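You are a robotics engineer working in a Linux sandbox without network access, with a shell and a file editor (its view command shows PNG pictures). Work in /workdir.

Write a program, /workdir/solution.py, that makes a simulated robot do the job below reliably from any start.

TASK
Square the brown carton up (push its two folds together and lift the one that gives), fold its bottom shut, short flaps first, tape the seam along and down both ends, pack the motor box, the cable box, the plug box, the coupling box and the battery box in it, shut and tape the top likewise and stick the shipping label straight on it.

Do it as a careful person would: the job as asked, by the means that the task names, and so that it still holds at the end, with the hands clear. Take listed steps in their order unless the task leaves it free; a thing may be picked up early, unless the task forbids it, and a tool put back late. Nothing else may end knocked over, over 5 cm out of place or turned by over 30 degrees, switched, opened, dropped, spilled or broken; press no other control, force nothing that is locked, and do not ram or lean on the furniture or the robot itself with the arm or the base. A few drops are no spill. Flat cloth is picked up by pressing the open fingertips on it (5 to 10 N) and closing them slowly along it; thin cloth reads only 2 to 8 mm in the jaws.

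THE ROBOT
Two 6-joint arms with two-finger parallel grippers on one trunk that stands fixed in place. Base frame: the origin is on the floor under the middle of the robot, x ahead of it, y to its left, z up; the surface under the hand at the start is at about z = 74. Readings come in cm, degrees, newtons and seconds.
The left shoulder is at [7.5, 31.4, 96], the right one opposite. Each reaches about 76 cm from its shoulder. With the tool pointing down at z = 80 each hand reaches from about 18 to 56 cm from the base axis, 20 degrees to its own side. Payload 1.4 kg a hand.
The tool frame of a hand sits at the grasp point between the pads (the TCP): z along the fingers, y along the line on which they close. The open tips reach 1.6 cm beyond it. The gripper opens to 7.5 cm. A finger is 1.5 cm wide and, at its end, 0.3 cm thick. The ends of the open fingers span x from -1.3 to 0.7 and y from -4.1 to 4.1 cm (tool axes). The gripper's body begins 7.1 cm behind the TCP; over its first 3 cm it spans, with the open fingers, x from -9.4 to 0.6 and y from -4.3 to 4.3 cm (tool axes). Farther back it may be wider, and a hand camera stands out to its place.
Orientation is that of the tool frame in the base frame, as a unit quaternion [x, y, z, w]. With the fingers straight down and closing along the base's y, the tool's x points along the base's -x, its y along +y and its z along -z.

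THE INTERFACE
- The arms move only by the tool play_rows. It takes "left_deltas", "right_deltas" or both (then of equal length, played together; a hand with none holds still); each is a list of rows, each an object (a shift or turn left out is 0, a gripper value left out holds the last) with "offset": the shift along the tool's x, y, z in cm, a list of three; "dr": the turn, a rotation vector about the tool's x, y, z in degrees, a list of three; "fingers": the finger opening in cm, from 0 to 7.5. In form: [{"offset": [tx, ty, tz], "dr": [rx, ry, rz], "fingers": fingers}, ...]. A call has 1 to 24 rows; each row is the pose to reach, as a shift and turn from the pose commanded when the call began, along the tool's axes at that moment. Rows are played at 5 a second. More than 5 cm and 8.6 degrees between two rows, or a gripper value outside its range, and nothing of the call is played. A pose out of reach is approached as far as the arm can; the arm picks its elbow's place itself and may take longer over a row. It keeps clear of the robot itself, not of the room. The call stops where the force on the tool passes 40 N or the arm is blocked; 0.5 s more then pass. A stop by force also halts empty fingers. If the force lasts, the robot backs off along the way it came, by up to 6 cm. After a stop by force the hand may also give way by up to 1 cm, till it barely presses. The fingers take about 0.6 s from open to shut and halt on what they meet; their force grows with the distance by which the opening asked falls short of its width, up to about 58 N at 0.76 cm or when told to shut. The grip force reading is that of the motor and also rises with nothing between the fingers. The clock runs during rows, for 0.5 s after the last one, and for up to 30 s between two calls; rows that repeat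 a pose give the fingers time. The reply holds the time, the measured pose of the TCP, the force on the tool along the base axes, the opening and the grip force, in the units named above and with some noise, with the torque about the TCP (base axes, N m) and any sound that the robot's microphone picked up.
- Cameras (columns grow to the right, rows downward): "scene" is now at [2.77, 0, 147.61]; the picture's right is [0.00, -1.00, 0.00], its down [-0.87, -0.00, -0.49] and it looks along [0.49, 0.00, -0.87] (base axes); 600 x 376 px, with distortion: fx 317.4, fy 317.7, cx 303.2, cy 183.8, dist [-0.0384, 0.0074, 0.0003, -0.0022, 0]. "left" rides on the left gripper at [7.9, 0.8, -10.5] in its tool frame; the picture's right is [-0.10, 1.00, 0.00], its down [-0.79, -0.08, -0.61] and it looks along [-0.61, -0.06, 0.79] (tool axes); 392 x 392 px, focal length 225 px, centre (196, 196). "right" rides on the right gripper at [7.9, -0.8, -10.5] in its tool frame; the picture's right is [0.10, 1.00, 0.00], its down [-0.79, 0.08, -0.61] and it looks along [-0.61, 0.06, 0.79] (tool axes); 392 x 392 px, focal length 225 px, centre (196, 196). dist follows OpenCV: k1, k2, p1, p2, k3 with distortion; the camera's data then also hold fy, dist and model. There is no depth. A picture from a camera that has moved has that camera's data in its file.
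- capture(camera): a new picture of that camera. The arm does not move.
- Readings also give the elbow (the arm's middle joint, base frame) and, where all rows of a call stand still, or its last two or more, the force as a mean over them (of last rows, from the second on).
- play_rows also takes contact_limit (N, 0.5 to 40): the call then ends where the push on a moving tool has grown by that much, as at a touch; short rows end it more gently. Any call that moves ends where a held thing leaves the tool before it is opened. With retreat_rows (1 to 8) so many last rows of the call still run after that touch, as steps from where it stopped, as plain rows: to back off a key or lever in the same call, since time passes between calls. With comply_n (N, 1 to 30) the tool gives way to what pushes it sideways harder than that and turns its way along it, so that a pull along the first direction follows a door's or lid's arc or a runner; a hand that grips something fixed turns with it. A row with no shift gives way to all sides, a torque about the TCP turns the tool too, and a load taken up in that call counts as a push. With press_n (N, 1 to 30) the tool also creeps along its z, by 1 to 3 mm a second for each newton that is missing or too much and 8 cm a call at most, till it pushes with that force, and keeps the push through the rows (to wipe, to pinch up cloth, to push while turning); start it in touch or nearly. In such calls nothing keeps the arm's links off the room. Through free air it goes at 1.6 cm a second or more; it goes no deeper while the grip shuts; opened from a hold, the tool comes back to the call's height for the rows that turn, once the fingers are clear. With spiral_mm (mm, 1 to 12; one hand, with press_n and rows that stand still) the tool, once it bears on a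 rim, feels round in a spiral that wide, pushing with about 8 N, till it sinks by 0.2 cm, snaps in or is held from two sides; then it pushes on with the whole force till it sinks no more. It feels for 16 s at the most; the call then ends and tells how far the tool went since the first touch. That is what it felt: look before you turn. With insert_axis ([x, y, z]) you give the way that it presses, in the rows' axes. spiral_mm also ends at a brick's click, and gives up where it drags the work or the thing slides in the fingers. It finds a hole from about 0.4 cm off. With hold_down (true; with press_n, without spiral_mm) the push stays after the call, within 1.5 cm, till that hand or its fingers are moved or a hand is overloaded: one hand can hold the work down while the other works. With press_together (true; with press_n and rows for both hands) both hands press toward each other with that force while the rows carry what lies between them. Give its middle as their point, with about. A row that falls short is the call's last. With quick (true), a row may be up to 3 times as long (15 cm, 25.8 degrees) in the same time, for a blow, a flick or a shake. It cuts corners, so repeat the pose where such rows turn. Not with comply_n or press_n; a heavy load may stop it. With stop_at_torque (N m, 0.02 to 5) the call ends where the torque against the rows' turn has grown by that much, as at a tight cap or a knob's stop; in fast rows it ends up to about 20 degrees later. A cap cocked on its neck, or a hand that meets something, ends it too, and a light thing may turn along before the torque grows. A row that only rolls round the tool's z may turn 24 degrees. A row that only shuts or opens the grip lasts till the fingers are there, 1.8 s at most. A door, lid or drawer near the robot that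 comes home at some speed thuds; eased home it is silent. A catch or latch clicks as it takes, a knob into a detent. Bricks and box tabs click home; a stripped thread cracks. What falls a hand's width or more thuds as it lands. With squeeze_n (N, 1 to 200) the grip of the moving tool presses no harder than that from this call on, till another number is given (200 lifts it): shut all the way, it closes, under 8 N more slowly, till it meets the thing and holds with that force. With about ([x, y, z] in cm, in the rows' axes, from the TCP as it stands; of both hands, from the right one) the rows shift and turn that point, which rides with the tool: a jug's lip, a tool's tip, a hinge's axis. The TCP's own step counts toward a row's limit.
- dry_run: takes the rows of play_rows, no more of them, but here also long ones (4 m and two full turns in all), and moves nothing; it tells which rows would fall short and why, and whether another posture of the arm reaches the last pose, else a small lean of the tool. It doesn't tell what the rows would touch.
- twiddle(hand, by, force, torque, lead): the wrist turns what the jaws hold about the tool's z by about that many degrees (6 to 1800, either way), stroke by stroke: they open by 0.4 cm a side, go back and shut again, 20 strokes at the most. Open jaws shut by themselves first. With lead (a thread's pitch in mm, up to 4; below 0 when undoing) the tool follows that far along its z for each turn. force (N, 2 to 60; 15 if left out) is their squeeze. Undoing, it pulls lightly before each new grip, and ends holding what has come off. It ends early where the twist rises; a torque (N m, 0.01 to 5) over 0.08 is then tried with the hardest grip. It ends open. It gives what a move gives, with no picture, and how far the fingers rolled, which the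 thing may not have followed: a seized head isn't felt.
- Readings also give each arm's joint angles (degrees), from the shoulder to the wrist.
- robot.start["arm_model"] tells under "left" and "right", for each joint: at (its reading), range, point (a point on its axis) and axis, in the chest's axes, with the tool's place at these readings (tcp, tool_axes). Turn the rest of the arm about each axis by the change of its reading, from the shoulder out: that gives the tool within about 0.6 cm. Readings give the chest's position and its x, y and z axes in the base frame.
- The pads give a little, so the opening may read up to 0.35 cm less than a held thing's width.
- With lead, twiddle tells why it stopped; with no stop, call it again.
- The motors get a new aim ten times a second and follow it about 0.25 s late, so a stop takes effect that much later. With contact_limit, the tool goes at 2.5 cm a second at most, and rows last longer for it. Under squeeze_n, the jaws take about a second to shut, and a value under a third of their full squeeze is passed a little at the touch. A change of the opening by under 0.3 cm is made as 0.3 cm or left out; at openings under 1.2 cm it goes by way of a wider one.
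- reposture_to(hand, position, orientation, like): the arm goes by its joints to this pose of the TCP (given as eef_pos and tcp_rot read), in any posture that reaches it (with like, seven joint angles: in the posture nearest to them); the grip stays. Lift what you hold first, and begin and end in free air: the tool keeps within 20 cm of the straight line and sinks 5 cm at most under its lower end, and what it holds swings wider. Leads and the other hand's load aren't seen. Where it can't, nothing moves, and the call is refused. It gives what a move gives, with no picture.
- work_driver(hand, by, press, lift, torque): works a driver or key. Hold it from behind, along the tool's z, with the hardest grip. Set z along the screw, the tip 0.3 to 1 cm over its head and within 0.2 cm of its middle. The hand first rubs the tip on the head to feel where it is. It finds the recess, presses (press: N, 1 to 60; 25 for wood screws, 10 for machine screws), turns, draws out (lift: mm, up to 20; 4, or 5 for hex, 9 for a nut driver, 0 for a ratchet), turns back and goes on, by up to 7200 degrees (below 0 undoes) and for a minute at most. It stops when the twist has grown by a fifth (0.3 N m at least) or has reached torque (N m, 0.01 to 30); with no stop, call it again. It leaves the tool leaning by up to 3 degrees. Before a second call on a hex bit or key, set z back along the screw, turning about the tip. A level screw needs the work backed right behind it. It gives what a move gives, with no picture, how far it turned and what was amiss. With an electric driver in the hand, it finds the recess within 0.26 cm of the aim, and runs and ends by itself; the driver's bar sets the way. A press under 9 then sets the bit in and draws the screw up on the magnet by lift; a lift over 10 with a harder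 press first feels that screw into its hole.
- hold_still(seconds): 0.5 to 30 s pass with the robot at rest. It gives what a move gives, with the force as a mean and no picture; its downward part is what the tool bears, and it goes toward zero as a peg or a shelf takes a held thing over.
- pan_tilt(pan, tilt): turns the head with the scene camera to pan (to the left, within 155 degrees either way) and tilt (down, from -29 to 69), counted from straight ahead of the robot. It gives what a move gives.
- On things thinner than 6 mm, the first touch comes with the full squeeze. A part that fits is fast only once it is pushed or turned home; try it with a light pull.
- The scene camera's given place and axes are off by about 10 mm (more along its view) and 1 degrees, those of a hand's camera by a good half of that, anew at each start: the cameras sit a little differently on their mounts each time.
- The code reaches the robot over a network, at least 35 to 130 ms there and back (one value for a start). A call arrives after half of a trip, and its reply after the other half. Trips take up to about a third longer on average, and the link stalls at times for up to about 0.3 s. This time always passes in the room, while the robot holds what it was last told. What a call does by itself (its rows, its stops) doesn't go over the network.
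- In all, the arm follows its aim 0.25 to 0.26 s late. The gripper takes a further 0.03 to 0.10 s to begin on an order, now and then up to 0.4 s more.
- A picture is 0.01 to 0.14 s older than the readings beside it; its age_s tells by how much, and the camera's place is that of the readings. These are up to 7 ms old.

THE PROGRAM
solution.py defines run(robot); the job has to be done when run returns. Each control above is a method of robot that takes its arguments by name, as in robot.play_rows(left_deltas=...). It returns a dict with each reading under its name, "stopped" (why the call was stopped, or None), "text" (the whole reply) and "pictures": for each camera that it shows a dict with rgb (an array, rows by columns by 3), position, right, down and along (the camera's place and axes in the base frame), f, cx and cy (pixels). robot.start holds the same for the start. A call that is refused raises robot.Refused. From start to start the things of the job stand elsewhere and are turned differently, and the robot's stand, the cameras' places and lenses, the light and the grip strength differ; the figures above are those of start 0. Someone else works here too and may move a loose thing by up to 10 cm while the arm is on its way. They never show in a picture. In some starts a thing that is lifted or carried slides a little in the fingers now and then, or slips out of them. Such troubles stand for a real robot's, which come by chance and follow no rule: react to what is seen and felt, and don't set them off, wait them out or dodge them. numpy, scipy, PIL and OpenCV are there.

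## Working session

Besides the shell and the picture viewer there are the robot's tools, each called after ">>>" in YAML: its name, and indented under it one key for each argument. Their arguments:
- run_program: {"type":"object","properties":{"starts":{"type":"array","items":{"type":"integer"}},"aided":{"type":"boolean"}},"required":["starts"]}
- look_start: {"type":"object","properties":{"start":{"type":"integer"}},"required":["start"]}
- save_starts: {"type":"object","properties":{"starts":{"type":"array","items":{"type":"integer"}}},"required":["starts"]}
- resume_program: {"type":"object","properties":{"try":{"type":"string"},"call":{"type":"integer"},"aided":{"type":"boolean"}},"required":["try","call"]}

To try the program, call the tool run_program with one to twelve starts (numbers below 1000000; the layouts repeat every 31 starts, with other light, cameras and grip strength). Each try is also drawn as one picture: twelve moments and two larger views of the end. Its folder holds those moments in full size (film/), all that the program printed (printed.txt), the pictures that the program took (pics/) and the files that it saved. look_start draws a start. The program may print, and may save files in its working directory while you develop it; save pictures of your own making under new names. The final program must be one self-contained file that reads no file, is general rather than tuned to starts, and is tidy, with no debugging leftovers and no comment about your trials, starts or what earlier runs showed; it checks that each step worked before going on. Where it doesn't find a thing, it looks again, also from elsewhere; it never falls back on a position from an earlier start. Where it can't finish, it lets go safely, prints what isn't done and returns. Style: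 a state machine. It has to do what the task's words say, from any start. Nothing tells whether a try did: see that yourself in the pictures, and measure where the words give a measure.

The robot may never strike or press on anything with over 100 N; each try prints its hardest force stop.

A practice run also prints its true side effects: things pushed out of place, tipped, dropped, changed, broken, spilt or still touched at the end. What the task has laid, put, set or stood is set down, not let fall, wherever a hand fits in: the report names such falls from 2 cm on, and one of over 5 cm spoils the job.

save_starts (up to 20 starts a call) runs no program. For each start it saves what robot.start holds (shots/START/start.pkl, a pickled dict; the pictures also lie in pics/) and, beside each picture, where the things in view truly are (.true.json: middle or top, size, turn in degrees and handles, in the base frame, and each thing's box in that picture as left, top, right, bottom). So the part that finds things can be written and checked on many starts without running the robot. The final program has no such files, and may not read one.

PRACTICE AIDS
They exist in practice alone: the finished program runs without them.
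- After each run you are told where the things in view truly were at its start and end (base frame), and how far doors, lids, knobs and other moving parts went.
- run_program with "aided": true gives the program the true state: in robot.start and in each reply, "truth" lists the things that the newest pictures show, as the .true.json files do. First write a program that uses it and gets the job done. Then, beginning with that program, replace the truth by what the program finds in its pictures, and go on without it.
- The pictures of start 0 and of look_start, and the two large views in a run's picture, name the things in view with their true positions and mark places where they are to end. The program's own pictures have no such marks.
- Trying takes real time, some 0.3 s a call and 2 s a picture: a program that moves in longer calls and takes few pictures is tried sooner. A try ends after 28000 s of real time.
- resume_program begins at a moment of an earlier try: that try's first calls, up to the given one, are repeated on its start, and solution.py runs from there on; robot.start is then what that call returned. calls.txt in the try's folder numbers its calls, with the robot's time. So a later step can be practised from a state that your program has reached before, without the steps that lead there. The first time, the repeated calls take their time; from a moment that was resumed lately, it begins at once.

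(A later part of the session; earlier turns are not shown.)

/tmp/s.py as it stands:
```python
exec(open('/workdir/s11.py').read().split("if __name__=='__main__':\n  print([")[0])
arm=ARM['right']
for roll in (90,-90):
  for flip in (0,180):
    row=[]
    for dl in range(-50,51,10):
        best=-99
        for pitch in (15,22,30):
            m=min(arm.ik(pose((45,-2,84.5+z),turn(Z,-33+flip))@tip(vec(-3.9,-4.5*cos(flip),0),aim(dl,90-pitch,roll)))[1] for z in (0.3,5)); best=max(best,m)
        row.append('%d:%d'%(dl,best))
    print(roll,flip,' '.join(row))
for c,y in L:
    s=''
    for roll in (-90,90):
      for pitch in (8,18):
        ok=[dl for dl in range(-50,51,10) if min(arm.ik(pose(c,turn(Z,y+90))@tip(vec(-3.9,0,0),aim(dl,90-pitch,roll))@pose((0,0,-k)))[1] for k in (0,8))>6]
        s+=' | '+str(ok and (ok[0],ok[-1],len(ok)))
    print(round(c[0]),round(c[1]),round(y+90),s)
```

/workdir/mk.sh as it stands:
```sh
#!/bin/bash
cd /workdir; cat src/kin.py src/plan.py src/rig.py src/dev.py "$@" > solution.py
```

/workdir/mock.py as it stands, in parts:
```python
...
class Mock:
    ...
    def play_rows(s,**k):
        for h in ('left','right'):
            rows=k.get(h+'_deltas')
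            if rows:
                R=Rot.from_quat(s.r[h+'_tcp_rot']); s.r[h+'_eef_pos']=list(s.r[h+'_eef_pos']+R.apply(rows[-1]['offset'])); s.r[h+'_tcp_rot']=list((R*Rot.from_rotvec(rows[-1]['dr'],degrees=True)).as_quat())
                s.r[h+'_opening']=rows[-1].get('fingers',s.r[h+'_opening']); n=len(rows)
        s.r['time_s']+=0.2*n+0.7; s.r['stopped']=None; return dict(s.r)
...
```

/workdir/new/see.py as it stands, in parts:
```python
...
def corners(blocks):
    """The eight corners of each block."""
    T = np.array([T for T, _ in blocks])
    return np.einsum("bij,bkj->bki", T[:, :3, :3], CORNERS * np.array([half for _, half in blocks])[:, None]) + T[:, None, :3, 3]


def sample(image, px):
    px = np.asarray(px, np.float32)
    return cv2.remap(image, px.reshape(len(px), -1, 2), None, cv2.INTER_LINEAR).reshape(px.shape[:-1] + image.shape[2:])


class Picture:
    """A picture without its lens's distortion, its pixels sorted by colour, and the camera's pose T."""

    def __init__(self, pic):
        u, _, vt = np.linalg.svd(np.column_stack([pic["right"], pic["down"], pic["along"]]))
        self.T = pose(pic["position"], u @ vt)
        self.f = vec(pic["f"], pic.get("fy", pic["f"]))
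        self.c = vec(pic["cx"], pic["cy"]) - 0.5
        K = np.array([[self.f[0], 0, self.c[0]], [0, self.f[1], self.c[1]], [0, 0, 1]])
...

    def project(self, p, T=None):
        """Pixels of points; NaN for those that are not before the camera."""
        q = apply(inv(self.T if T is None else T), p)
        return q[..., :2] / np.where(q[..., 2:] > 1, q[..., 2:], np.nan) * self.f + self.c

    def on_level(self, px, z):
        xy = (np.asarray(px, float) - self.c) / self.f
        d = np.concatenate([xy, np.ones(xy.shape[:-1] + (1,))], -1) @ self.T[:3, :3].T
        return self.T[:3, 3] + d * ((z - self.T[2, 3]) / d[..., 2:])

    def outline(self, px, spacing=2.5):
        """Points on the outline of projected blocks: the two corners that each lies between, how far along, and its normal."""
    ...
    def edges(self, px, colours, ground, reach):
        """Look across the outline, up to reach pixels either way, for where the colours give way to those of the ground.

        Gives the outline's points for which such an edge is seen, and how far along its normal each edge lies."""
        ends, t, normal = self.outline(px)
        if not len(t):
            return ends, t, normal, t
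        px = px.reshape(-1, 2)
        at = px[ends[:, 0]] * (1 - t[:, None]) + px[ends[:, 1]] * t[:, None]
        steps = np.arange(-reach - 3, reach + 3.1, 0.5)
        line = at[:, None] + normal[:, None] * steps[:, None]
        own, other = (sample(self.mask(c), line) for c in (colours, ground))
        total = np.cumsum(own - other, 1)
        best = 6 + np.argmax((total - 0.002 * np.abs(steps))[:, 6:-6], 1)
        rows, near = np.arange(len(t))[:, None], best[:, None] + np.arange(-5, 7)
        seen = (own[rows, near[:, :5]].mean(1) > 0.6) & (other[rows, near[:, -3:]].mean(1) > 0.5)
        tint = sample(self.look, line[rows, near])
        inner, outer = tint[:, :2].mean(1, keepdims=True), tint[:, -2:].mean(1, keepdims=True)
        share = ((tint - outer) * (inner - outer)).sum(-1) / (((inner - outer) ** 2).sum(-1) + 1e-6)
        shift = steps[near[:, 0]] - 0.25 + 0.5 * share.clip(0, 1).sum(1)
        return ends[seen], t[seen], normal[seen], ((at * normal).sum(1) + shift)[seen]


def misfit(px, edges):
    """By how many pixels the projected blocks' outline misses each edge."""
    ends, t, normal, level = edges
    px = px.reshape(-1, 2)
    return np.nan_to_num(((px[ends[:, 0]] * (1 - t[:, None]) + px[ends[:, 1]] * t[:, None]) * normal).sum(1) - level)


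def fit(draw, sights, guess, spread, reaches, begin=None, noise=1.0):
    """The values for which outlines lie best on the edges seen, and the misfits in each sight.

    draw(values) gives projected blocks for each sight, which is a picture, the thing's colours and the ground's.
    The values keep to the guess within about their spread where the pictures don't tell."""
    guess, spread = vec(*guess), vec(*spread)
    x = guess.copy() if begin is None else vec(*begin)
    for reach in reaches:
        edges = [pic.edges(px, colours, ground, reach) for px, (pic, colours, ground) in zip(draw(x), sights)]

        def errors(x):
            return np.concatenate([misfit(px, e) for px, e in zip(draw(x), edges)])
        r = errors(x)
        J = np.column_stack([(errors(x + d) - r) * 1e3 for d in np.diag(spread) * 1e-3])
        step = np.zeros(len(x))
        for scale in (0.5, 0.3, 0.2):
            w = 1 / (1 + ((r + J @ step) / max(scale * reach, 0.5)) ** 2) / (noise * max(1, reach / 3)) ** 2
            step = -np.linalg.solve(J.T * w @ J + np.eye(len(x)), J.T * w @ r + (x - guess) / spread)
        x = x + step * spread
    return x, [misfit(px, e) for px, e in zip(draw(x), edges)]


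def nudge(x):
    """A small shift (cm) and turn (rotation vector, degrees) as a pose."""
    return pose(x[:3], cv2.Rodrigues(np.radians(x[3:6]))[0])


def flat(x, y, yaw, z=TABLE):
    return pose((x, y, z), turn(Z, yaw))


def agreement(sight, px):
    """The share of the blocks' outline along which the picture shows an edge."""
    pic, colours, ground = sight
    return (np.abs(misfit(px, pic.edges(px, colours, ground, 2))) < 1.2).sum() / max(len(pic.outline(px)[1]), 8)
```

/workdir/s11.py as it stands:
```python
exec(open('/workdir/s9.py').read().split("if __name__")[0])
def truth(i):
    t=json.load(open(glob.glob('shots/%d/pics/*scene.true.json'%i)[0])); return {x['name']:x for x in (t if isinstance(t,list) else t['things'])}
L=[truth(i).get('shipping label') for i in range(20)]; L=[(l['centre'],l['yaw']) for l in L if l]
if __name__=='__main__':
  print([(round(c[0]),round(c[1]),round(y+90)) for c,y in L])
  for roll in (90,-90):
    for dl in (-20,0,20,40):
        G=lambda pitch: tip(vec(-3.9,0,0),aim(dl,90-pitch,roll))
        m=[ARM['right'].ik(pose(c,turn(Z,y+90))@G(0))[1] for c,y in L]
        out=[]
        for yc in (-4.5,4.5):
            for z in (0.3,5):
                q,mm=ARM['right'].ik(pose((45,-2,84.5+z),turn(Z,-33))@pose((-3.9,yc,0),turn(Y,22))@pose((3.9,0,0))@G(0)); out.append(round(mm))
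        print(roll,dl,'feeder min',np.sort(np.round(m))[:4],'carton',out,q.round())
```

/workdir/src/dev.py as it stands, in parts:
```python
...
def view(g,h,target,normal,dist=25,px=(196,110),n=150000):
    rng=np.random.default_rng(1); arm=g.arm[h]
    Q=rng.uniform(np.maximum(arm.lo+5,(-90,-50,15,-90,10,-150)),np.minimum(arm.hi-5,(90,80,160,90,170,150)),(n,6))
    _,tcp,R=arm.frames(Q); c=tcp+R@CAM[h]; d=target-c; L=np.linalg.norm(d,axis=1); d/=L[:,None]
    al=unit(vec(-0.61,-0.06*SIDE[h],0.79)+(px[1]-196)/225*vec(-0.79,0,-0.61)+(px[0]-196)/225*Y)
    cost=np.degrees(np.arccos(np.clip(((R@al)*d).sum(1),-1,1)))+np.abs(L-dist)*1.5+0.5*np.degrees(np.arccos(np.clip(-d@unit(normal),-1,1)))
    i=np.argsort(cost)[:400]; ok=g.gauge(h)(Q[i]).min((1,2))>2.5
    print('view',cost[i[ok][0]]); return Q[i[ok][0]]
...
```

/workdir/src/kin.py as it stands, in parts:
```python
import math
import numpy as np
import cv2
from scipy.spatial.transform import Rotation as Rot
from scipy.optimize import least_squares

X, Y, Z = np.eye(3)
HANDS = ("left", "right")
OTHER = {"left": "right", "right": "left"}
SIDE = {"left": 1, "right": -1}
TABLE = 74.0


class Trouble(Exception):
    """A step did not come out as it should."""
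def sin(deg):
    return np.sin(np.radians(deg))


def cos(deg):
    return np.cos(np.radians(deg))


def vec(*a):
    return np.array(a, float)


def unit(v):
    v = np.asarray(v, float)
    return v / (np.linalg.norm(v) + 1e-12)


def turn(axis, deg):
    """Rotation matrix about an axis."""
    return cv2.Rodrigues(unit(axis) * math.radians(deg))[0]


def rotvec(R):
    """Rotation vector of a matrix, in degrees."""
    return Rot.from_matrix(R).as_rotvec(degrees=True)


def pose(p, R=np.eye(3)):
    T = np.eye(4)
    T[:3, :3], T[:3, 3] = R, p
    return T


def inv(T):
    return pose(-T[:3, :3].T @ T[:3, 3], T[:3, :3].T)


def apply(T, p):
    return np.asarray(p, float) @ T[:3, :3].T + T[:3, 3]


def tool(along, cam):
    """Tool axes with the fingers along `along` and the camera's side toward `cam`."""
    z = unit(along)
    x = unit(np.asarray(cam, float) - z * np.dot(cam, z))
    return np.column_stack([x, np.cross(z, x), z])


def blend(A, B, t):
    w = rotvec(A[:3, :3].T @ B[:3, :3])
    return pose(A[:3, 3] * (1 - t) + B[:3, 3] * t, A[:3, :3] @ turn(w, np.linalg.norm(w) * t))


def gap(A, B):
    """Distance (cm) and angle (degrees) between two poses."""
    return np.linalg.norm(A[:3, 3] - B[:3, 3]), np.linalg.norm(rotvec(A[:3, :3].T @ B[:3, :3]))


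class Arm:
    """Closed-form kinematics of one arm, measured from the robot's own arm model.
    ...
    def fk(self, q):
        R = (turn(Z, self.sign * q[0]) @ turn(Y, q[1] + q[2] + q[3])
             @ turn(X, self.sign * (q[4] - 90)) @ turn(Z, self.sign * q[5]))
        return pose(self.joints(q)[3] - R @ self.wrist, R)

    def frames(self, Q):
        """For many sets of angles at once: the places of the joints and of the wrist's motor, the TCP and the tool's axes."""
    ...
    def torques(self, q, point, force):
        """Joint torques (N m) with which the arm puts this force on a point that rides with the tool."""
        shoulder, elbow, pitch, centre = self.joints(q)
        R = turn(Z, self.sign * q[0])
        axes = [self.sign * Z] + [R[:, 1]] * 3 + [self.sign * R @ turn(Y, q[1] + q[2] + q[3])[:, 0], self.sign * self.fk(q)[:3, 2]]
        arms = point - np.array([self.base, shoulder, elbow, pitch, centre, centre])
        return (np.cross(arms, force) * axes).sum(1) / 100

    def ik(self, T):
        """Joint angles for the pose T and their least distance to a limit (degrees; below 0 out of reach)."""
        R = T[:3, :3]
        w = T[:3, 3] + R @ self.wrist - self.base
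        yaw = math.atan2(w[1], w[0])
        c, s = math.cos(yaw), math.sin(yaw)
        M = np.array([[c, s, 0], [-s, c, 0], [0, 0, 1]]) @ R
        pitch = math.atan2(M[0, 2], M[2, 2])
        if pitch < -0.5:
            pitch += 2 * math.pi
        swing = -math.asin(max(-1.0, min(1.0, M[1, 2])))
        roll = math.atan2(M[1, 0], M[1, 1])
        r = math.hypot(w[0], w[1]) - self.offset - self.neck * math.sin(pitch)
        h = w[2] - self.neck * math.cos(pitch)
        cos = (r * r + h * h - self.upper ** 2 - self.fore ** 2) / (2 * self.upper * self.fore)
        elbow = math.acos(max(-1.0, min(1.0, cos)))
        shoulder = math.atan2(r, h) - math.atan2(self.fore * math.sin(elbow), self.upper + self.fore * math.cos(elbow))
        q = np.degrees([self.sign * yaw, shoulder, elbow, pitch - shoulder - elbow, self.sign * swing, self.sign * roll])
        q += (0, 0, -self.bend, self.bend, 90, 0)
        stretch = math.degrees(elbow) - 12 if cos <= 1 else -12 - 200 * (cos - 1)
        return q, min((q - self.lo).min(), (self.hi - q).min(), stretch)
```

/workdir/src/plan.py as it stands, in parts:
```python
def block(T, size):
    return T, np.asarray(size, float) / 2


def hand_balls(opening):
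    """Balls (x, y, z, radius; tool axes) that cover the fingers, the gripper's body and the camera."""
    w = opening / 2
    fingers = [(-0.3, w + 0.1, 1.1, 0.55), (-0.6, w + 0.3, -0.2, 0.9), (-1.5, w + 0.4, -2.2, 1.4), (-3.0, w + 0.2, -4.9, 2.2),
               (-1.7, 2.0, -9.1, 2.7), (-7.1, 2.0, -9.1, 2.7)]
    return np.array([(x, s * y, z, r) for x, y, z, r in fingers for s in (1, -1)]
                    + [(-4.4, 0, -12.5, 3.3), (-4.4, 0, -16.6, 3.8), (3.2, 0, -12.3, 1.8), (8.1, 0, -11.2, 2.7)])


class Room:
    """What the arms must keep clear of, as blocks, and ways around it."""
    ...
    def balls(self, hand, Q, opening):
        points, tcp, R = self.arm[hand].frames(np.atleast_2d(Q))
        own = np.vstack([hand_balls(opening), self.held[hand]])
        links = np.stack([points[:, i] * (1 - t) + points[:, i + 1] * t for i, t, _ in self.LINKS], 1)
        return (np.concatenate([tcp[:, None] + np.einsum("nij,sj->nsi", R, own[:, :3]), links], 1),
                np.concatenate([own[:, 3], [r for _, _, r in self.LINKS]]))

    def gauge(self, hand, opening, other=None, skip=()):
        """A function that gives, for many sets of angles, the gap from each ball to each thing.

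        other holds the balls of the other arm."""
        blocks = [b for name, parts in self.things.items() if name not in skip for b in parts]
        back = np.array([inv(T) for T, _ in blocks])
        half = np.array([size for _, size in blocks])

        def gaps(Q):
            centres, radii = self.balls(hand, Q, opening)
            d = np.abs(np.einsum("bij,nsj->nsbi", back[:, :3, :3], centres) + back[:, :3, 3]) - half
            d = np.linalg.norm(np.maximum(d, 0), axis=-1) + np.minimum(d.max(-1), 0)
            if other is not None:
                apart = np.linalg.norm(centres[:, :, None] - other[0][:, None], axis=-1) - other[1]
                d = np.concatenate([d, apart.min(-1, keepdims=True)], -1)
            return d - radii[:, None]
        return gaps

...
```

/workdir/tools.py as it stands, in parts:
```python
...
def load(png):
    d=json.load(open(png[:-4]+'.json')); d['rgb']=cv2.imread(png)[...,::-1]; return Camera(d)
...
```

```bash
cd /workdir
python3 - <<'E'
s=open('src/kin.py').read()
s=s.replace('''import math
import numpy as np
import cv2
from scipy.spatial.transform import Rotation as Rot
from scipy.optimize import least_squares

X, Y, Z = np.eye(3)
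''','''"""Makes up a carton, packs five boxes in it, tapes it shut and labels it.

Lengths are in cm, angles in degrees and forces in N; poses are 4 x 4 matrices in the base frame.
Job is the state machine. It moves the arms through Rig and finds things through Eyes."""
import itertools
import math

import cv2
import numpy as np
from scipy.spatial.transform import Rotation as Rot

X, Y, Z = np.eye(3)
NONE = np.zeros(3)
''').replace('''TABLE = 74.0
''','''TABLE = 74.0
TIP = np.array([-0.3, 0, 1.6])
''')
s=s.replace("return np.sin(np.radians(deg))","return math.sin(math.radians(deg))").replace("return np.cos(np.radians(deg))","return math.cos(math.radians(deg))")
s=s.replace('''def inv(T):''','''def flat(x, y, yaw, z=TABLE):
    return pose((x, y, z), turn(Z, yaw))


def nudge(x):
    """A shift and a rotation vector as a pose."""
    return pose(x[:3], cv2.Rodrigues(np.radians(x[3:6]))[0])


def up(T, height):
    return pose(height * Z) @ T


def back(T, way):
    """The tool's pose drawn back along its fingers."""
    return T @ pose(-way * Z)


def bearing(v):
    return math.degrees(math.atan2(v[1], v[0]))


def wrap(deg, period=360):
    return (deg + period / 2) % period - period / 2


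def inv(T):''')
s=s.replace('''def blend(''','''def aim(heading, lean, roll=0):
    """Tool axes with the fingers leaning from straight down toward a heading; unrolled, the camera trails."""
    return turn(Z, heading) @ tool(vec(sin(lean), 0, -cos(lean)), vec(-cos(lean), 0, -sin(lean))) @ turn(Z, roll)


def tip(p, R):
    """The tool's pose with its fingertips at p."""
    return pose(np.asarray(p, float) - R @ TIP, R)


def blend(''')
s=s.replace("cos = (r * r","fold = (r * r").replace("min(1.0, cos)","min(1.0, fold)").replace("- 12 if cos <= 1 else -12 - 200 * (cos - 1)","- 5 if fold <= 1 else -5 - 200 * (fold - 1)")
open('new/kin.py','w').write(s)
s=open('src/plan.py').read()
s=s.replace('''def hand_balls''','''def distances(points, blocks):
    """The distance from each point to each block, below 0 inside."""
    T = np.array([T for T, _ in blocks])
    d = np.abs(np.einsum("...bi,bij->...bj", points[..., None, :] - T[:, :3, 3], T[:, :3, :3])) - [half for _, half in blocks]
    return np.linalg.norm(np.maximum(d, 0), axis=-1) + np.minimum(d.max(-1), 0)


def hand_balls''')
s=s.replace('''        blocks = [b for name, parts in self.things.items() if name not in skip for b in parts]
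        back = np.array([inv(T) for T, _ in blocks])
        half = np.array([size for _, size in blocks])
''','''        blocks = self.blocks(skip)
''').replace('''            d = np.abs(np.einsum("bij,nsj->nsbi", back[:, :3, :3], centres) + back[:, :3, 3]) - half
            d = np.linalg.norm(np.maximum(d, 0), axis=-1) + np.minimum(d.max(-1), 0)
''','''            d = distances(centres, blocks)
''').replace('''    def gauge(''','''    def blocks(self, skip=()):
        return [b for name, parts in self.things.items() if name not in skip for b in parts]

    def gauge(''')
s=s.replace('''    return T, np.asarray(size, float) / 2''','''    """A box in space, as the pose of its middle and half its size."""
    return T, np.asarray(size, float) / 2''')
open('new/room.py','w').write(s)
s=open('new/see.py').read()
s=s[:s.index('def nudge(x)')]+'''def agreement(sight, px):
    """The share of the blocks' outline, as far as nothing hides it, along which the picture shows an edge."""
    pic, colours, ground = sight
    ends, t, normal = pic.outline(px)
    if len(t) < 8:
        return 0.0
    beside = between(px, ends, t) + 2 * normal
    open_to_view = (sample(pic.mask(colours + " " + ground), beside) > 0.5).sum()
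    return (np.abs(misfit(px, pic.edges(px, colours, ground, 2))) < 1.2).sum() / max(open_to_view, 0.5 * len(t))


def match(sight, shape, guesses, spread, reaches, least=0.5):
    """The values for which shape(values) fits the picture best, from any of the guesses; None if it fits nowhere."""
    def draw(values):
        return [sight[0].project(corners(shape(values)))]
    best = None
    for guess in guesses:
        values = fit(draw, [sight], guess, spread, reaches)[0]
        score = agreement(sight, draw(values)[0])
        if score > least:
            best, least = values, score
        if score > 0.93:
            break
    return best
'''
s=s.replace('''class Picture:''','''def between(px, ends, t):
    """Points part of the way between pairs of projected corners."""
    px = px.reshape(-1, 2)
    return px[ends[:, 0]] * (1 - t[:, None]) + px[ends[:, 1]] * t[:, None]


class Picture:''')
s=s.replace('''        px = px.reshape(-1, 2)
        at = px[ends[:, 0]] * (1 - t[:, None]) + px[ends[:, 1]] * t[:, None]
''','''        at = between(px, ends, t)
''').replace('''    px = px.reshape(-1, 2)
    return np.nan_to_num(((px[ends[:, 0]] * (1 - t[:, None]) + px[ends[:, 1]] * t[:, None]) * normal).sum(1) - level)''','''    return np.nan_to_num((between(px, ends, t) * normal).sum(1) - level)''')
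s=s.replace('''    def project(self''','''    def patches(self, colours, least=12):
        """The pixels of each patch of these colours, the largest first."""
        mask = cv2.morphologyEx(self.mask(colours).astype(np.uint8), cv2.MORPH_OPEN, np.ones((2, 2), np.uint8), anchor=(0, 0))
        _, labels, stats, _ = cv2.connectedComponentsWithStats(cv2.morphologyEx(mask, cv2.MORPH_CLOSE, np.ones((3, 3), np.uint8)))
        return [np.argwhere(labels == i)[:, ::-1] for i in 1 + np.argsort(-stats[1:, 4])[:16] if stats[i, 4] >= least]

    def project(self''')
s=s.replace("reaches, begin=None, noise=1.0):","reaches):").replace("x = guess.copy() if begin is None else vec(*begin)","x = guess").replace("/ (noise * max(1, reach / 3)) ** 2","/ max(1, reach / 3) ** 2")
open('new/see.py','w').write(s)
E
cat > new/model.py <<'E'


# The carton's frame lies at its middle, with x along the long walls. Flaps are listed in the order of FLAPS.
FLAPS = {"right": (-Y, 8.7, 5.05), "far": (X, 12.17, 4.65), "left": (Y, 8.7, 5.05), "near": (-X, 12.17, 4.65)}
OPEN, SHUT = (0, 0, 0, 0), (90, 90, 90, 90)
MIDDLE = {"bottom up": TABLE + 13.55, "upright": TABLE + 5.25}
LID, FLOOR = 5.27, -4.45

# Size (along the fingers, across them, height) and colour, in the order of packing.
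BOXES = {"motor": ((12.5, 5.2, 4.3), "white"), "cable": ((11.0, 5.5, 3.6), "orange"), "plug": ((7.0, 4.8, 3.2), "green"),
         "coupling": ((4.2, 5.2, 4.0), "blue"), "battery": ((3.4, 6.0, 2.6), "yellow")}

# The gun's frame: x from the handle to the nose, z along the roll's axle, which stands upright on the table.
GUN_HEIGHT = TABLE + 2.9
HUB, HANDLE, ROLLER = vec(3.62, 1.15, 0), vec(-8.72, -1.44, 0), vec(13.9, -4.65, 0)
GUN_BALLS = np.array([(*HUB, 6.0), (9.5, -2.5, 0, 3.2), (13.5, -4.2, 0, 3.2)] + [(x, -1.44, 0, 1.8) for x in (-4, -7.5, -11, -14)])

# The label's frame: x along it, away from the end that sticks out of the feeder.
LABEL, LABEL_HEIGHT = (11.4, 7.6, 0.02), TABLE + 7.5


def carton_blocks(C, corner, upper, lower):
    """The carton's walls and flaps. corner is the angle between two walls; a flap's angle is 90 when it is shut."""
    d, n = vec(-cos(corner), sin(corner), 0), vec(sin(corner), cos(corner), 0)
    walls = ((-8.5 * d - 0.2 * Y, -Y, 24.0), (12 * X + 0.17 * n, n, 17.0), (8.5 * d + 0.2 * Y, Y, 24.0), (-12 * X - 0.17 * n, -n, 17.0))
    blocks = []
    for (middle, out, width), (_, _, hinge), angles in zip(walls, FLAPS.values(), zip(upper, lower)):
        along = vec(-out[1], out[0], 0)
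        blocks.append(block(C @ pose(middle, np.array([out, along, Z]).T), (0.38, width, 2 * hinge)))
        for end, angle in zip((Z, -Z), angles):
            run, face = end * cos(angle) - out * sin(angle), out * cos(angle) + end * sin(angle)
            blocks.append(block(C @ pose(middle + end * hinge + 4.25 * run, np.array([face, along, run]).T), (0.38, width - 0.6, 8.5)))
    return blocks


def lying(x, y, yaw, corner):
    """The frame of a carton that lies on a long wall, whose middle is at x, y; its top points along yaw."""
    return flat(x, y, yaw) @ pose((0, -8.5 * cos(corner), 0.39 + 8.5 * sin(corner)), np.column_stack([Y, Z, X]))


def lying_blocks(values):
    return carton_blocks(lying(*values), values[3], OPEN, OPEN)


def box_pose(values, size):
    return flat(*values[:3], TABLE + size[2] / 2)


def gun_blocks(G):
    return [block(G @ pose(HUB), (10.8, 10.8, 5.8)), block(G @ pose(HANDLE), (12.6, 2.2, 3)), block(G @ pose((12, -3, 0)), (6.5, 5.5, 5.8))]


def red_parts(G):
    """The gun's handle and the face of its hub, a disc made of strips."""
    return [block(G @ pose(HANDLE), (12.4, 2.05, 2.6))] + [block(G @ pose(HUB + 2.45 * Z, turn(Z, a)), (7.07, 0.95, 0.1)) for a in range(0, 180, 15)]


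def feeder_blocks(L):
    return [block(L @ pose((2.7, 0, -3.8)), (11, 11.5, 7.5))]
E
cat > new/rig.py <<'E'


class Rig:
    """The robot's arms, driven by true poses in the base frame.

    The joints are soft, so each command leads its goal by what friction, the load and the wanted push will take."""
    STIFFNESS = np.radians([80, 80, 80, 10, 10, 10])
    FRICTION = vec(0.25, 1.25, 1.05, 1.05, 1.05, 1.0)
    SAG = vec(0, 0.15, 0.25, 0, 0, 0)
    PARKED = vec(-50, 0, 110, 60, 90, 0)

    def __init__(self, robot):
        self.robot = robot
        chest = np.array(robot.start["chest position"], float)
        self.arm = {h: Arm(robot.start["arm_model"][h], chest) for h in HANDS}
        self.room = Room(self.arm)
        self.bias, self.slack, self.trim = ({h: np.zeros(6) for h in HANDS} for _ in range(3))
        self.push = {h: NONE for h in HANDS}
        self.point = {h: TIP for h in HANDS}
        self.load = {h: (0.0, NONE) for h in HANDS}
        self.angles, self.now, self.opening, self.heard = {}, {}, {}, []
        self.read(robot.start)
        self.goal, self.sent = dict(self.angles), dict(self.angles)
        self.unsure = set(HANDS)

    def read(self, reply):
        for h in HANDS:
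            if h + "_joint angles" in reply:
                self.angles[h] = np.array(reply[h + "_joint angles"], float)[Arm.USED] + self.bias[h]
                self.now[h] = self.arm[h].fk(self.angles[h])
                self.opening[h] = reply[h + "_opening"]
        if "heard" in reply:
            self.heard.append(str(reply["heard"]))
        return reply

    def correct(self, hand, bias):
        """From now on take the joints to lie this far from their readings."""
        arm, change = self.arm[hand], bias - self.bias[hand]
        arm.lo, arm.hi = arm.lo + change, arm.hi + change
        for angles in (self.bias, self.angles, self.goal, self.sent):
            angles[hand] = angles[hand] + change
        self.now[hand] = arm.fk(self.angles[hand])

    def aimed(self, hand):
        return self.arm[hand].fk(self.goal[hand])

    def lag(self, hand):
        """How far the hand's working point is from its goal."""
        return apply(self.now[hand], self.point[hand]) - apply(self.aimed(hand), self.point[hand])

    def carry(self, hand, balls=(), weight=0.0, centre=NONE, point=TIP):
        """Take note of what the hand holds, in the tool's axes; by default, nothing."""
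        self.room.held[hand] = np.reshape(balls, (-1, 4))
        self.load[hand], self.point[hand] = (weight, centre), point

    def lead(self, hand, q, push):
        """The joint command that holds the arm at q while it pushes with this force."""
        arm = self.arm[hand]
        T = arm.fk(q)
        weight, centre = self.load[hand]
        torque = arm.torques(q, apply(T, self.point[hand]), push) + arm.torques(q, apply(T, centre), weight * Z)
        q = np.clip(q + torque / self.STIFFNESS + self.FRICTION * self.slack[hand] - self.SAG + self.trim[hand], arm.lo + 0.5, arm.hi - 0.5)
        straight = max(0, 4 - arm.bend + self.bias[hand][2] - q[2])
        return q + straight * vec(0, -0.5, 1, -0.5, 0, 0)

    def play(self, commands, fingers=None, **options):
        """Send joint commands as rows, with rows put between where a step is too long."""
        def told(h, q):
            return self.arm[h].fk(q - self.bias[h])
        rows = {h: [self.sent[h]] for h in commands}
        for ends in zip(*commands.values()):
            steps = [gap(told(h, rows[h][-1]), told(h, q)) for h, q in zip(commands, ends)]
            n = max(1, math.ceil(max(max(d / 4.6, a / 8.0) for d, a in steps)))
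            for h, q in zip(commands, ends):
                rows[h] += list(np.linspace(rows[h][-1], q, n + 1)[1:])
        for i in range(1, len(next(iter(rows.values()))), 24):
            deltas = {}
            for h, path in rows.items():
                steps = [inv(told(h, self.sent[h])) @ told(h, q) for q in path[i:i + 24]]
                grip = {"fingers": float(fingers[h])} if fingers and h in fingers else {}
                deltas[h + "_deltas"] = [dict(grip, offset=D[:3, 3].tolist(), dr=rotvec(D[:3, :3]).tolist()) for D in steps]
            try:
                reply = self.read(self.robot.play_rows(**deltas, **options))
                why = reply["stopped"] or next(("%s: %s" % item for item in reply.items() if "out of reach" in item[0]), None)
            except self.robot.Refused as refusal:
                why = str(refusal)
            for h, path in rows.items():
                self.sent[h] = path[i:i + 24][-1]
                if why:
                    self.sent[h] = self.goal[h] = self.angles[h]
                    self.slack[h], self.trim[h], self.push[h] = np.zeros(6), np.zeros(6), NONE
                    self.unsure.add(h)
            if why:
                raise Trouble("a move was cut short (%s)" % why)

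    def run(self, angles, pushes=None, fingers=None, **options):
        """Lead the arms through these joint angles, one row each."""
        commands = {h: [] for h in angles}
        for h, path in angles.items():
            for i, q in enumerate(path):
                self.slack[h] = np.clip(self.slack[h] + (q - self.goal[h]) / 0.25, -1, 1)
                self.goal[h], self.push[h] = q, pushes[h][i] if pushes else NONE
                commands[h].append(self.lead(h, q, self.push[h]))
        self.play(commands, fingers, **options)

    def solve(self, hand, T):
        q, margin = self.arm[hand].ik(T)
        if margin < -1:
            raise Trouble("the %s hand cannot reach %s" % (hand, T[:3, 3].round()))
        return q

    def follow(self, paths, step=1.5, deg=5.0, push=None, fingers=None, **options):
        """Go straight through way poses, the hands in time with each other. push gives a force for all poses or for each."""
        angles, pushes = {h: [] for h in paths}, {h: [] for h in paths}
        last = {h: (self.aimed(h), self.push[h]) for h in paths}
        for i in range(len(next(iter(paths.values())))):
            ends = {h: (paths[h][i], np.broadcast_to(push[h], (len(paths[h]), 3))[i] if push else NONE) for h in paths}
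            sizes = [(*gap(last[h][0], ends[h][0]), np.linalg.norm(ends[h][1] - last[h][1])) for h in paths]
            n = max(1, math.ceil(max(max(d / step, a / deg, f / 3) for d, a, f in sizes) - 1e-6))
            for h, t in itertools.product(paths, np.arange(1, n + 1) / n):
                angles[h].append(self.solve(h, blend(last[h][0], ends[h][0], t)))
                pushes[h].append(last[h][1] * (1 - t) + ends[h][1] * t)
            last = ends
        self.run(angles, pushes, fingers, **options)

    def press(self, forces):
        """Change the push of the hands where they are."""
        self.follow({h: [self.aimed(h)] for h in forces}, push=forces)

    def gauge(self, hand, opening, skip=(), alone=True):
        other = OTHER[hand]
        return self.room.gauge(hand, opening, None if alone else self.room.balls(other, self.goal[other], self.opening[other]), skip)

    def rate(self, hand, poses, opening=0.0, skip=()):
        """How well the arm can take these poses: far from its joints' limits and clear of things. Below 0 it cannot."""
        Q = []
        margin = 20
        for T in poses:
            q, spare = self.arm[hand].ik(T)
            Q.append(q)
            margin = min(margin, spare)
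            if margin < 0:
                return margin - 100
        gaps = self.gauge(hand, opening, skip)(np.array(Q))
        clear = min(gaps[:, 2:].min(), gaps[..., 1:].min())
        return margin + 6 * min(clear, 2) if clear > 0 else 6 * clear

    def travel(self, goals, fingers=None):
        """Bring the hands to these poses or joint angles by clear ways, together where they keep apart."""
        goals = {h: g if g.ndim == 1 else self.solve(h, g) for h, g in goals.items()}
        rows = {}
        for h, q in goals.items():
            gaps = self.gauge(h, max(self.opening[h], (fingers or {}).get(h, 0)), alone=len(goals) == 2)
            rows[h] = self.pace(h, self.room.way(h, self.goal[h], q, gaps))
            self.trim[h] = np.zeros(6)
        if len(rows) == 2:
            n = max(len(r) for r in rows.values())
            rows = {h: np.vstack([r] + [r[-1]] * (n - len(r))) for h, r in rows.items()}
            apart = self.apart(rows["left"], rows["right"])
            if apart.min() < min(4, apart[0] - 0.5, apart[-1] - 0.5):
                for h in HANDS if self.apart(rows["left"][0], goals["right"]).min() < 4 else HANDS[::-1]:
                    self.travel({h: goals[h]}, fingers)
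                return
        self.run(rows, fingers=fingers)

    def apart(self, left, right, opening=7.5):
        """The gap between the arms, for each pair of their sets of angles."""
        return self.room.gauge("left", opening, self.room.balls("right", right, opening))(left)[..., -1].min(1)

    def pace(self, hand, corners):
        """Rows along a way that start and stop gently."""
        Q = np.vstack([corners[0]] + [self.room.line(a, b, 1.0)[1:] for a, b in zip(corners, corners[1:])])
        _, tcp, R = self.arm[hand].frames(Q)
        turned = np.degrees(Rot.from_matrix(R[:-1].transpose(0, 2, 1) @ R[1:]).magnitude())
        along = np.append(0, np.cumsum(np.maximum(np.linalg.norm(np.diff(tcp, axis=0), axis=1) / 3.8, turned / 6.5) + 1e-6))
        n = math.ceil(along[-1]) + 2
        speed = np.minimum(np.minimum(np.arange(n) + 1, n - np.arange(n)) / 3, 1)
        return np.column_stack([np.interp(np.cumsum(speed) / speed.sum() * along[-1], along, q) for q in Q.T])

    def settle(self, *hands):
        """In free air, take out what is left between the goal and the pose reached."""
        for _ in range(3):
            commands = {}
            for h in (h for h in hands if np.linalg.norm(self.lag(h)) > 0.2):
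                error = self.goal[h] - self.angles[h]
                behind, past = error * self.slack[h] >= 0, (error * self.slack[h] < 0) & (np.abs(error) > 0.3)
                self.trim[h] = self.trim[h] + np.where(behind | past, error, 0) * 0.8
                self.slack[h] = np.where(past, -np.sign(self.slack[h]), self.slack[h])
                commands[h] = [self.lead(h, self.goal[h], self.push[h])] * 2
            if commands:
                self.play(commands)

    def reach(self, goals, fingers=None):
        self.travel(goals, fingers)
        self.settle(*goals)

    def grip(self, hand, opening, rows=3, **options):
        self.play({hand: [self.sent[hand]] * rows}, {hand: opening}, **options)

    def wait(self, seconds):
        self.read(self.robot.hold_still(seconds=seconds))

    def park(self, *hands):
        """Put the arms aside, out of the head's view. There a command that has got out of step is set anew."""
        goals = {h: self.PARKED for h in hands or HANDS if np.abs(self.goal[h] - self.PARKED).max() > 1}
        if goals:
            self.travel(goals)
        for h in self.unsure.intersection(hands or HANDS):
            q = self.sent[h] - self.bias[h]
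            T = self.arm[h].fk(q)
            self.read(self.robot.reposture_to(hand=h, position=T[:3, 3].tolist(), orientation=Rot.from_matrix(T[:3, :3]).as_quat().tolist(),
                                              like=np.insert(q, 2, 0).tolist()))
            self.unsure.remove(h)
E
cat > new/eyes.py <<'E'


class Eyes:
    """Finds the things of the job by laying their outlines on the edges in pictures."""
    CARD = "brown tape"
    HEAD_TILT = 58

    def __init__(self, rig):
        self.rig = rig
        self.seat = {h: inv(rig.now[h]) @ Picture(rig.robot.start["pictures"][h]).T for h in HANDS}
        self.mount = {name: np.eye(4) for name in ("scene",) + HANDS}
        self.table = None

    def capture(self, name):
        """A picture with its camera's true pose; one from a hand also holds the joints' readings."""
        rig = self.rig
        pic = Picture(rig.robot.capture(camera=name)["pictures"][name])
        if name in HANDS:
            pic.readings = rig.arm[name].ik(pic.T @ inv(self.seat[name]))[0]
            pic.hand = rig.arm[name].fk(pic.readings + rig.bias[name])
            pic.T = pic.hand @ self.seat[name]
        pic.T = pic.T @ self.mount[name]
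        return pic

    def viewpoints(self, hand, target, count, near=27, far=46):
        """Joint angles, as unlike as may be, at which the hand's camera looks down at the target past the fingers."""
        rig = self.rig
        Q = rig.room.random.uniform((-60, -35, 30, -30, 35, -100), (55, 60, 150, 80, 135, 100), (120000, 6))
        _, tcp, R = rig.arm[hand].frames(Q)
        line = target - tcp - R @ self.seat[hand][:3, 3]
        way = np.linalg.norm(line, axis=1)
        ahead = R @ self.seat[hand][:3, :3] @ unit((0, -0.3, 1))
        Q = Q[((ahead * line).sum(1) > cos(13) * way) & (way > near) & (way < far) & (line[:, 2] < -0.6 * way)]
        Q = Q[rig.gauge(hand, 7.5, alone=False)(Q).min((1, 2)) > 3] if len(Q) else Q
        if not len(Q):
            return []
        chosen = [Q[np.argmin(np.abs(Q - np.median(Q, 0)).sum(1))]]
        while len(chosen) < count:
            chosen.append(Q[np.argmax(np.linalg.norm((Q[:, None] - chosen) * Room.WEIGHT ** 0.5, axis=2).min(1))])
        return chosen

    def views(self, hand, target, count):
        """Pictures of the target from the hand's camera, each from elsewhere."""
        rig = self.rig
        ahead = self.viewpoints(hand, target, count)
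        while ahead:
            rig.travel({hand: ahead.pop(int(np.argmin([np.abs(q - rig.goal[hand]).sum() for q in ahead])))}, {hand: 7.5})
            rig.wait(0.5)
            yield self.capture(hand)

    def seek(self, find, what, hand, places):
        """What find gives for a picture from the head or, failing that, for one of these places from the hand."""
        for pic in itertools.chain([self.capture("scene")], *(self.views(hand, vec(x, y, TABLE + 3), 2) for x, y in places)):
            found = find(pic)
            if found is not None:
                return found
        raise Trouble("the %s is not to be seen" % what)

    def calibrate(self):
        """Measure how the cameras sit and how far the joints lie from their readings, on views of the flat carton."""
        rig = self.rig
        rig.read(rig.robot.pan_tilt(pan=0, tilt=self.HEAD_TILT))
        rig.wait(0.5)
        first = self.capture("scene")
        place = self.flat_carton(first)
        if place is None:
            raise Trouble("the flat carton is not to be seen")
        pics = []
        for h in HANDS:
            pics += [(h, pic) for pic in self.views(h, vec(*place[:2], TABLE), 7)]
            rig.park(h)
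        last = self.capture("scene")
        again = self.flat_carton(last)
        if again is None or np.abs(again - place).max() > 0.5:
            raise Trouble("the carton was moved while it was measured")

        def draw(x):
            points = corners(lying_blocks((*x[:3], 2)))
            bias, mount = ({h: x[i + 12 * k:i + 12 * k + 6] for k, h in enumerate(HANDS)} for i in (9, 15))
            return ([pic.project(points, pic.T @ nudge(x[3:9])) for pic in (first, last)]
                    + [pic.project(points, rig.arm[h].fk(pic.readings + bias[h]) @ self.seat[h] @ nudge(mount[h])) for h, pic in pics])
        sights = [(pic, "brown", "table") for pic in [first, last] + [pic for _, pic in pics]]
        arm = (0.7, 0.7, 0.7, 2.5, 2.5, 3.5, 0.6, 0.6, 0.9, 0.4, 0.4, 0.3)
        x, misfits = fit(draw, sights, (*place[:3], *np.zeros(30)), (4, 4, 3, 1.2, 1.2, 2, 1.2, 1.2, 1.2) + arm * 2, (40, 40, 30, 20, 12, 8, 5, 4, 3, 3))
        if np.mean([len(m) > 50 and np.median(np.abs(m)) < 1.5 for m in misfits]) < 0.7:
            raise Trouble("the views of the carton do not agree")
        self.mount["scene"] = self.mount["scene"] @ nudge(x[3:9])
        for h, values in zip(HANDS, x[9:].reshape(2, 12)):
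            rig.correct(h, values[:6])
            self.mount[h] = nudge(values[6:])
        return vec(*x[:3], 2)

    def flat_carton(self, pic):
        """Place, yaw and corner angle of the flat carton, in a picture whose camera is known only roughly."""
        for px in pic.patches("brown", 2000):
            (x, y), sides, angle = cv2.minAreaRect(pic.on_level(px, TABLE + 0.8)[:, :2].astype(np.float32))
            if 35 < max(sides) < 48 and 22 < min(sides) < 33:
                yaw = wrap(angle + 90 * (sides[0] > sides[1]), 180)
                return vec(x - 8.5 * sin(yaw), y + 8.5 * cos(yaw), yaw, 2)
        return None

    def surroundings(self, pic):
        """Note the table's outline, and give blocks for the white board that stands at its back."""
        self.table = cv2.convexHull(pic.on_level(pic.patches("table")[0], TABLE)[:, :2].astype(np.float32))
        for px in pic.patches("white", 2500):
            p = pic.on_level(px, TABLE)
            foot = p[p[:, 0] < np.percentile(p[:, 0], 1) + 8]
            if foot[:, 0].min() > 55:
                x, (low, high) = np.percentile(foot[:, 0], 3), np.percentile(foot[:, 1], (0, 100))
                return [block(pose((x + 12, (low + high) / 2, TABLE + 15)), (24, high - low, 30))]
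        return []

    def inside_table(self, p):
        return cv2.pointPolygonTest(self.table, (float(p[0]), float(p[1])), True)

    def middles(self, pic, colours, height, areas):
        """Where on the table the patches of these colours lie whose size, in square cm, is within the given range."""
        for px in pic.patches(colours):
            p = pic.on_level(px.mean(0), height)
            area = len(px) * (apply(inv(pic.T), p)[2] / pic.f[0]) ** 2
            if areas[0] < area < areas[1] and self.inside_table(p) > -2:
                yield p[:2]

    def carton(self, pic, shape, guess, spread):
        """The values of the carton's shape: near the guess or, failing that, wherever its colour is."""
        sight = (pic, self.CARD, "table white dark")
        found = match(sight, shape, [guess], spread, (20, 14, 9, 6, 4, 3, 2, 2), 0.7)
        if found is None:
            middle = corners(shape(guess)).mean((0, 1))
            guesses = [vec(*(guess[:2] + p - middle[:2]), guess[2] + yaw, *guess[3:])
                       for p in self.middles(pic, self.CARD, middle[2], (200, 2000)) for yaw in (0, -25, 25, -50, 50)]
            found = match(sight, shape, guesses, spread, (20, 14, 9, 6, 4, 3, 2, 2), 0.6)
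        return found

    def box(self, pic, name, near=None):
        """The pose and size of a box on the table, on its base or on a side; with near, only about there."""
        size, colour = BOXES[name]
        sight = (pic, colour + " white", "table")
        if near is not None:
            B, size = near
            values = match(sight, lambda v: [block(box_pose(v, size), size)], [(*B[:2, 3], bearing(B[:3, 0]))], (1, 1, 8), (14, 9, 6, 4, 3, 2), 0.6)
            return None if values is None else (box_pose(values, size), size)
        face = size[0] * size[1]
        middles = list(self.middles(pic, colour, TABLE + 0.7 * size[2], (0.25 * face, 3 * face)))
        for least, sizes in ((0.8, [size]), (0.55, sorted(set(itertools.permutations(size)), key=lambda s: s != size))):
            found = []
            for s in (s for s in sizes if s[0] >= s[1] or s == size):
                values = match(sight, lambda v: [block(box_pose(v, s), s)], [(*p, yaw) for p in middles for yaw in range(0, 180, 30)],
                               (2, 2, 25), (6, 5, 4, 3, 2, 2), least)
                if values is not None:
                    px = pic.project(corners([block(box_pose(values, s), s)]))
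                    found.append((agreement(sight, px) + 0.1 * (s == size), box_pose(values, s), s))
            if found:
                return max(found, key=lambda f: f[0])[1:]
        return None

    def gun(self, pic, near=None):
        """The pose of the tape gun on the table; with near, only about there."""
        if near is None:
            middles = list(self.middles(pic, "red", GUN_HEIGHT + 2, (8, 70)))
            pairs = [(hub, bearing(hub - handle) - bearing(HUB - HANDLE)) for hub, handle in itertools.permutations(middles, 2)
                     if 9 < np.linalg.norm(hub - handle) < 16]
            guesses = [(*(hub - (turn(Z, yaw) @ HUB)[:2]), yaw) for hub, yaw in pairs]
        else:
            guesses = [(*near[:2, 3], bearing(near[:3, 0]))]
        values = match((pic, "red", "table tape brown orange"), lambda v: red_parts(flat(*v, GUN_HEIGHT)), guesses, (1.5, 1.5, 6), (14, 9, 6, 4, 3, 2), 0.55)
        return None if values is None else flat(*values, GUN_HEIGHT)

    def label(self, pic):
        """The pose of the label on its feeder."""
        guesses = [(*p, yaw) for p in self.middles(pic, "white", LABEL_HEIGHT, (35, 130)) for yaw in (0, -30, 30, -60, 60)]
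        values = match((pic, "white", "dark table"), lambda v: [block(flat(*v, LABEL_HEIGHT), LABEL)], guesses, (2, 2, 20), (8, 6, 4, 3, 2, 2), 0.6)
        return None if values is None else flat(*values, LABEL_HEIGHT)

    def held(self, hand, shape, colours, ground, grip):
        """The tool's pose in the frame of what it holds, which may have slid along the pads or turned between them."""
        pic = self.capture(hand)
        guesses = [(0, 0, 0, 0, angle, 0) for angle in (0, -8, 8)]
        values = match((pic, colours, ground), lambda v: shape(pic.hand @ nudge(v) @ inv(grip)), guesses,
                       (0.6, 0.15, 0.4, 0.7, 5, 0.7), (30, 20, 12, 8, 5, 3, 3), 0.4)
        return None if values is None else grip @ inv(nudge(values))
E
cat > nt.py <<'E'
import json, pickle, glob, time, warnings
for _f in ('kin','room','see','model','rig','eyes'): exec(compile(open('/workdir/new/%s.py'%_f).read(),_f,'exec'))
np.set_printoptions(precision=2, suppress=True, linewidth=170)
def loadp(png):
    d=json.load(open(png[:-4]+'.json')); d['rgb']=cv2.imread(png)[...,::-1]; return Picture(d)
def overlay(pic,px,S=3,im=None,col=(255,0,255)):
    im=cv2.resize(pic.rgb[...,::-1],None,fx=S,fy=S,interpolation=cv2.INTER_CUBIC) if im is None else im
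    ends,t,n=pic.outline(px,2)
    for p in between(px,ends,t): cv2.circle(im,tuple(int(round(v)) for v in (p+0.5)*S-0.5),1,col,-1)
    return im
_st=pickle.load(open('/workdir/shots/17/start.pkl','rb'))
ARM={h:Arm(_st['arm_model'][h],np.array(_st['chest position'])) for h in HANDS}
E
cat > s24.py <<'E'
from nt import *
class R:
    class Refused(Exception): pass
    def __init__(s,st,data,pick): s.start=st; s.data=data; s.q={h:[d for d in data if d['name']==h] for h in HANDS}; s.q={h:[v[i] for i in pick] for h,v in s.q.items()}; s.q['scene']=[data[0]]*9
    def capture(s,camera): return dict(pictures={camera:s.q[camera].pop(0)['pic']})
    def pan_tilt(s,**k): return {}
    def hold_still(s,**k): return {}
Rig.travel=Rig.park=lambda *a,**k:None
for run in ('063_start48','063_start33'):
  st,data=pickle.load(open(f'runs/{run}/calib.pkl','rb')); T={}
  for d in data: T.update({t['name']:t for t in d['truth']})
  for pick in (range(0,14,2),range(1,14,2)):
    rig=Rig(R(st,data,pick)); rig.goal={h:Rig.PARKED for h in HANDS}; e=Eyes(rig); t0=time.time(); p=e.calibrate(); print(run,p,'%.1fs'%(time.time()-t0),rig.bias['left'],rig.bias['right'])
    t0=time.time(); pic=e.capture('scene'); b=e.surroundings(pic); s=''
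    for n in BOXES:
        B,size=e.box(pic,n); t=T[n+' box']; s+='%s %s %.0f%s; '%(n[:3],(B[:2,3]-t['centre'][:2]),wrap(bearing(B[:3,0])-t['yaw']-90*(size[0]<size[1]),180),'' if size==BOXES[n][0] else size)
    G=e.gun(pic); L=e.label(pic); t=T['red tape gun']; u=T['shipping label']
    print('  ',s,'gun',G[:2,3]-t['centre'][:2],round(bearing(G[:3,0])-t['yaw'],1),'label',L[:2,3]-u['centre'][:2],round(wrap(bearing(L[:3,0])-u['yaw']-90),1),'%.1fs'%(time.time()-t0))
  print(b[0][0][:3,3],b[0][1],e.table[:,0].min(0),e.table[:,0].max(0),T['carton leaflet'])
E
python3 s24.py
```

```text
063_start48 [39.45  8.13 -0.55  2.  ] 2.8s [ 0.09  0.09 -1.11  0.42  0.41 -1.6 ] [-0.73  0.04  0.32 -1.32 -0.85 -4.75]Traceback (most recent call last):
  File "/workdir/s24.py", line 16, in <module>
    B,size=e.box(pic,n); t=T[n+' box']; s+='%s %s %.0f%s; '%(n[:3],(B[:2,3]-t['centre'][:2]),wrap(bearing(B[:3,0])-t['yaw']-90*(size[0]<size[1]),180),'' if size==BOXES[n][0] else size)
    ^^^^^^
TypeError: cannot unpack non-iterable NoneType object
```

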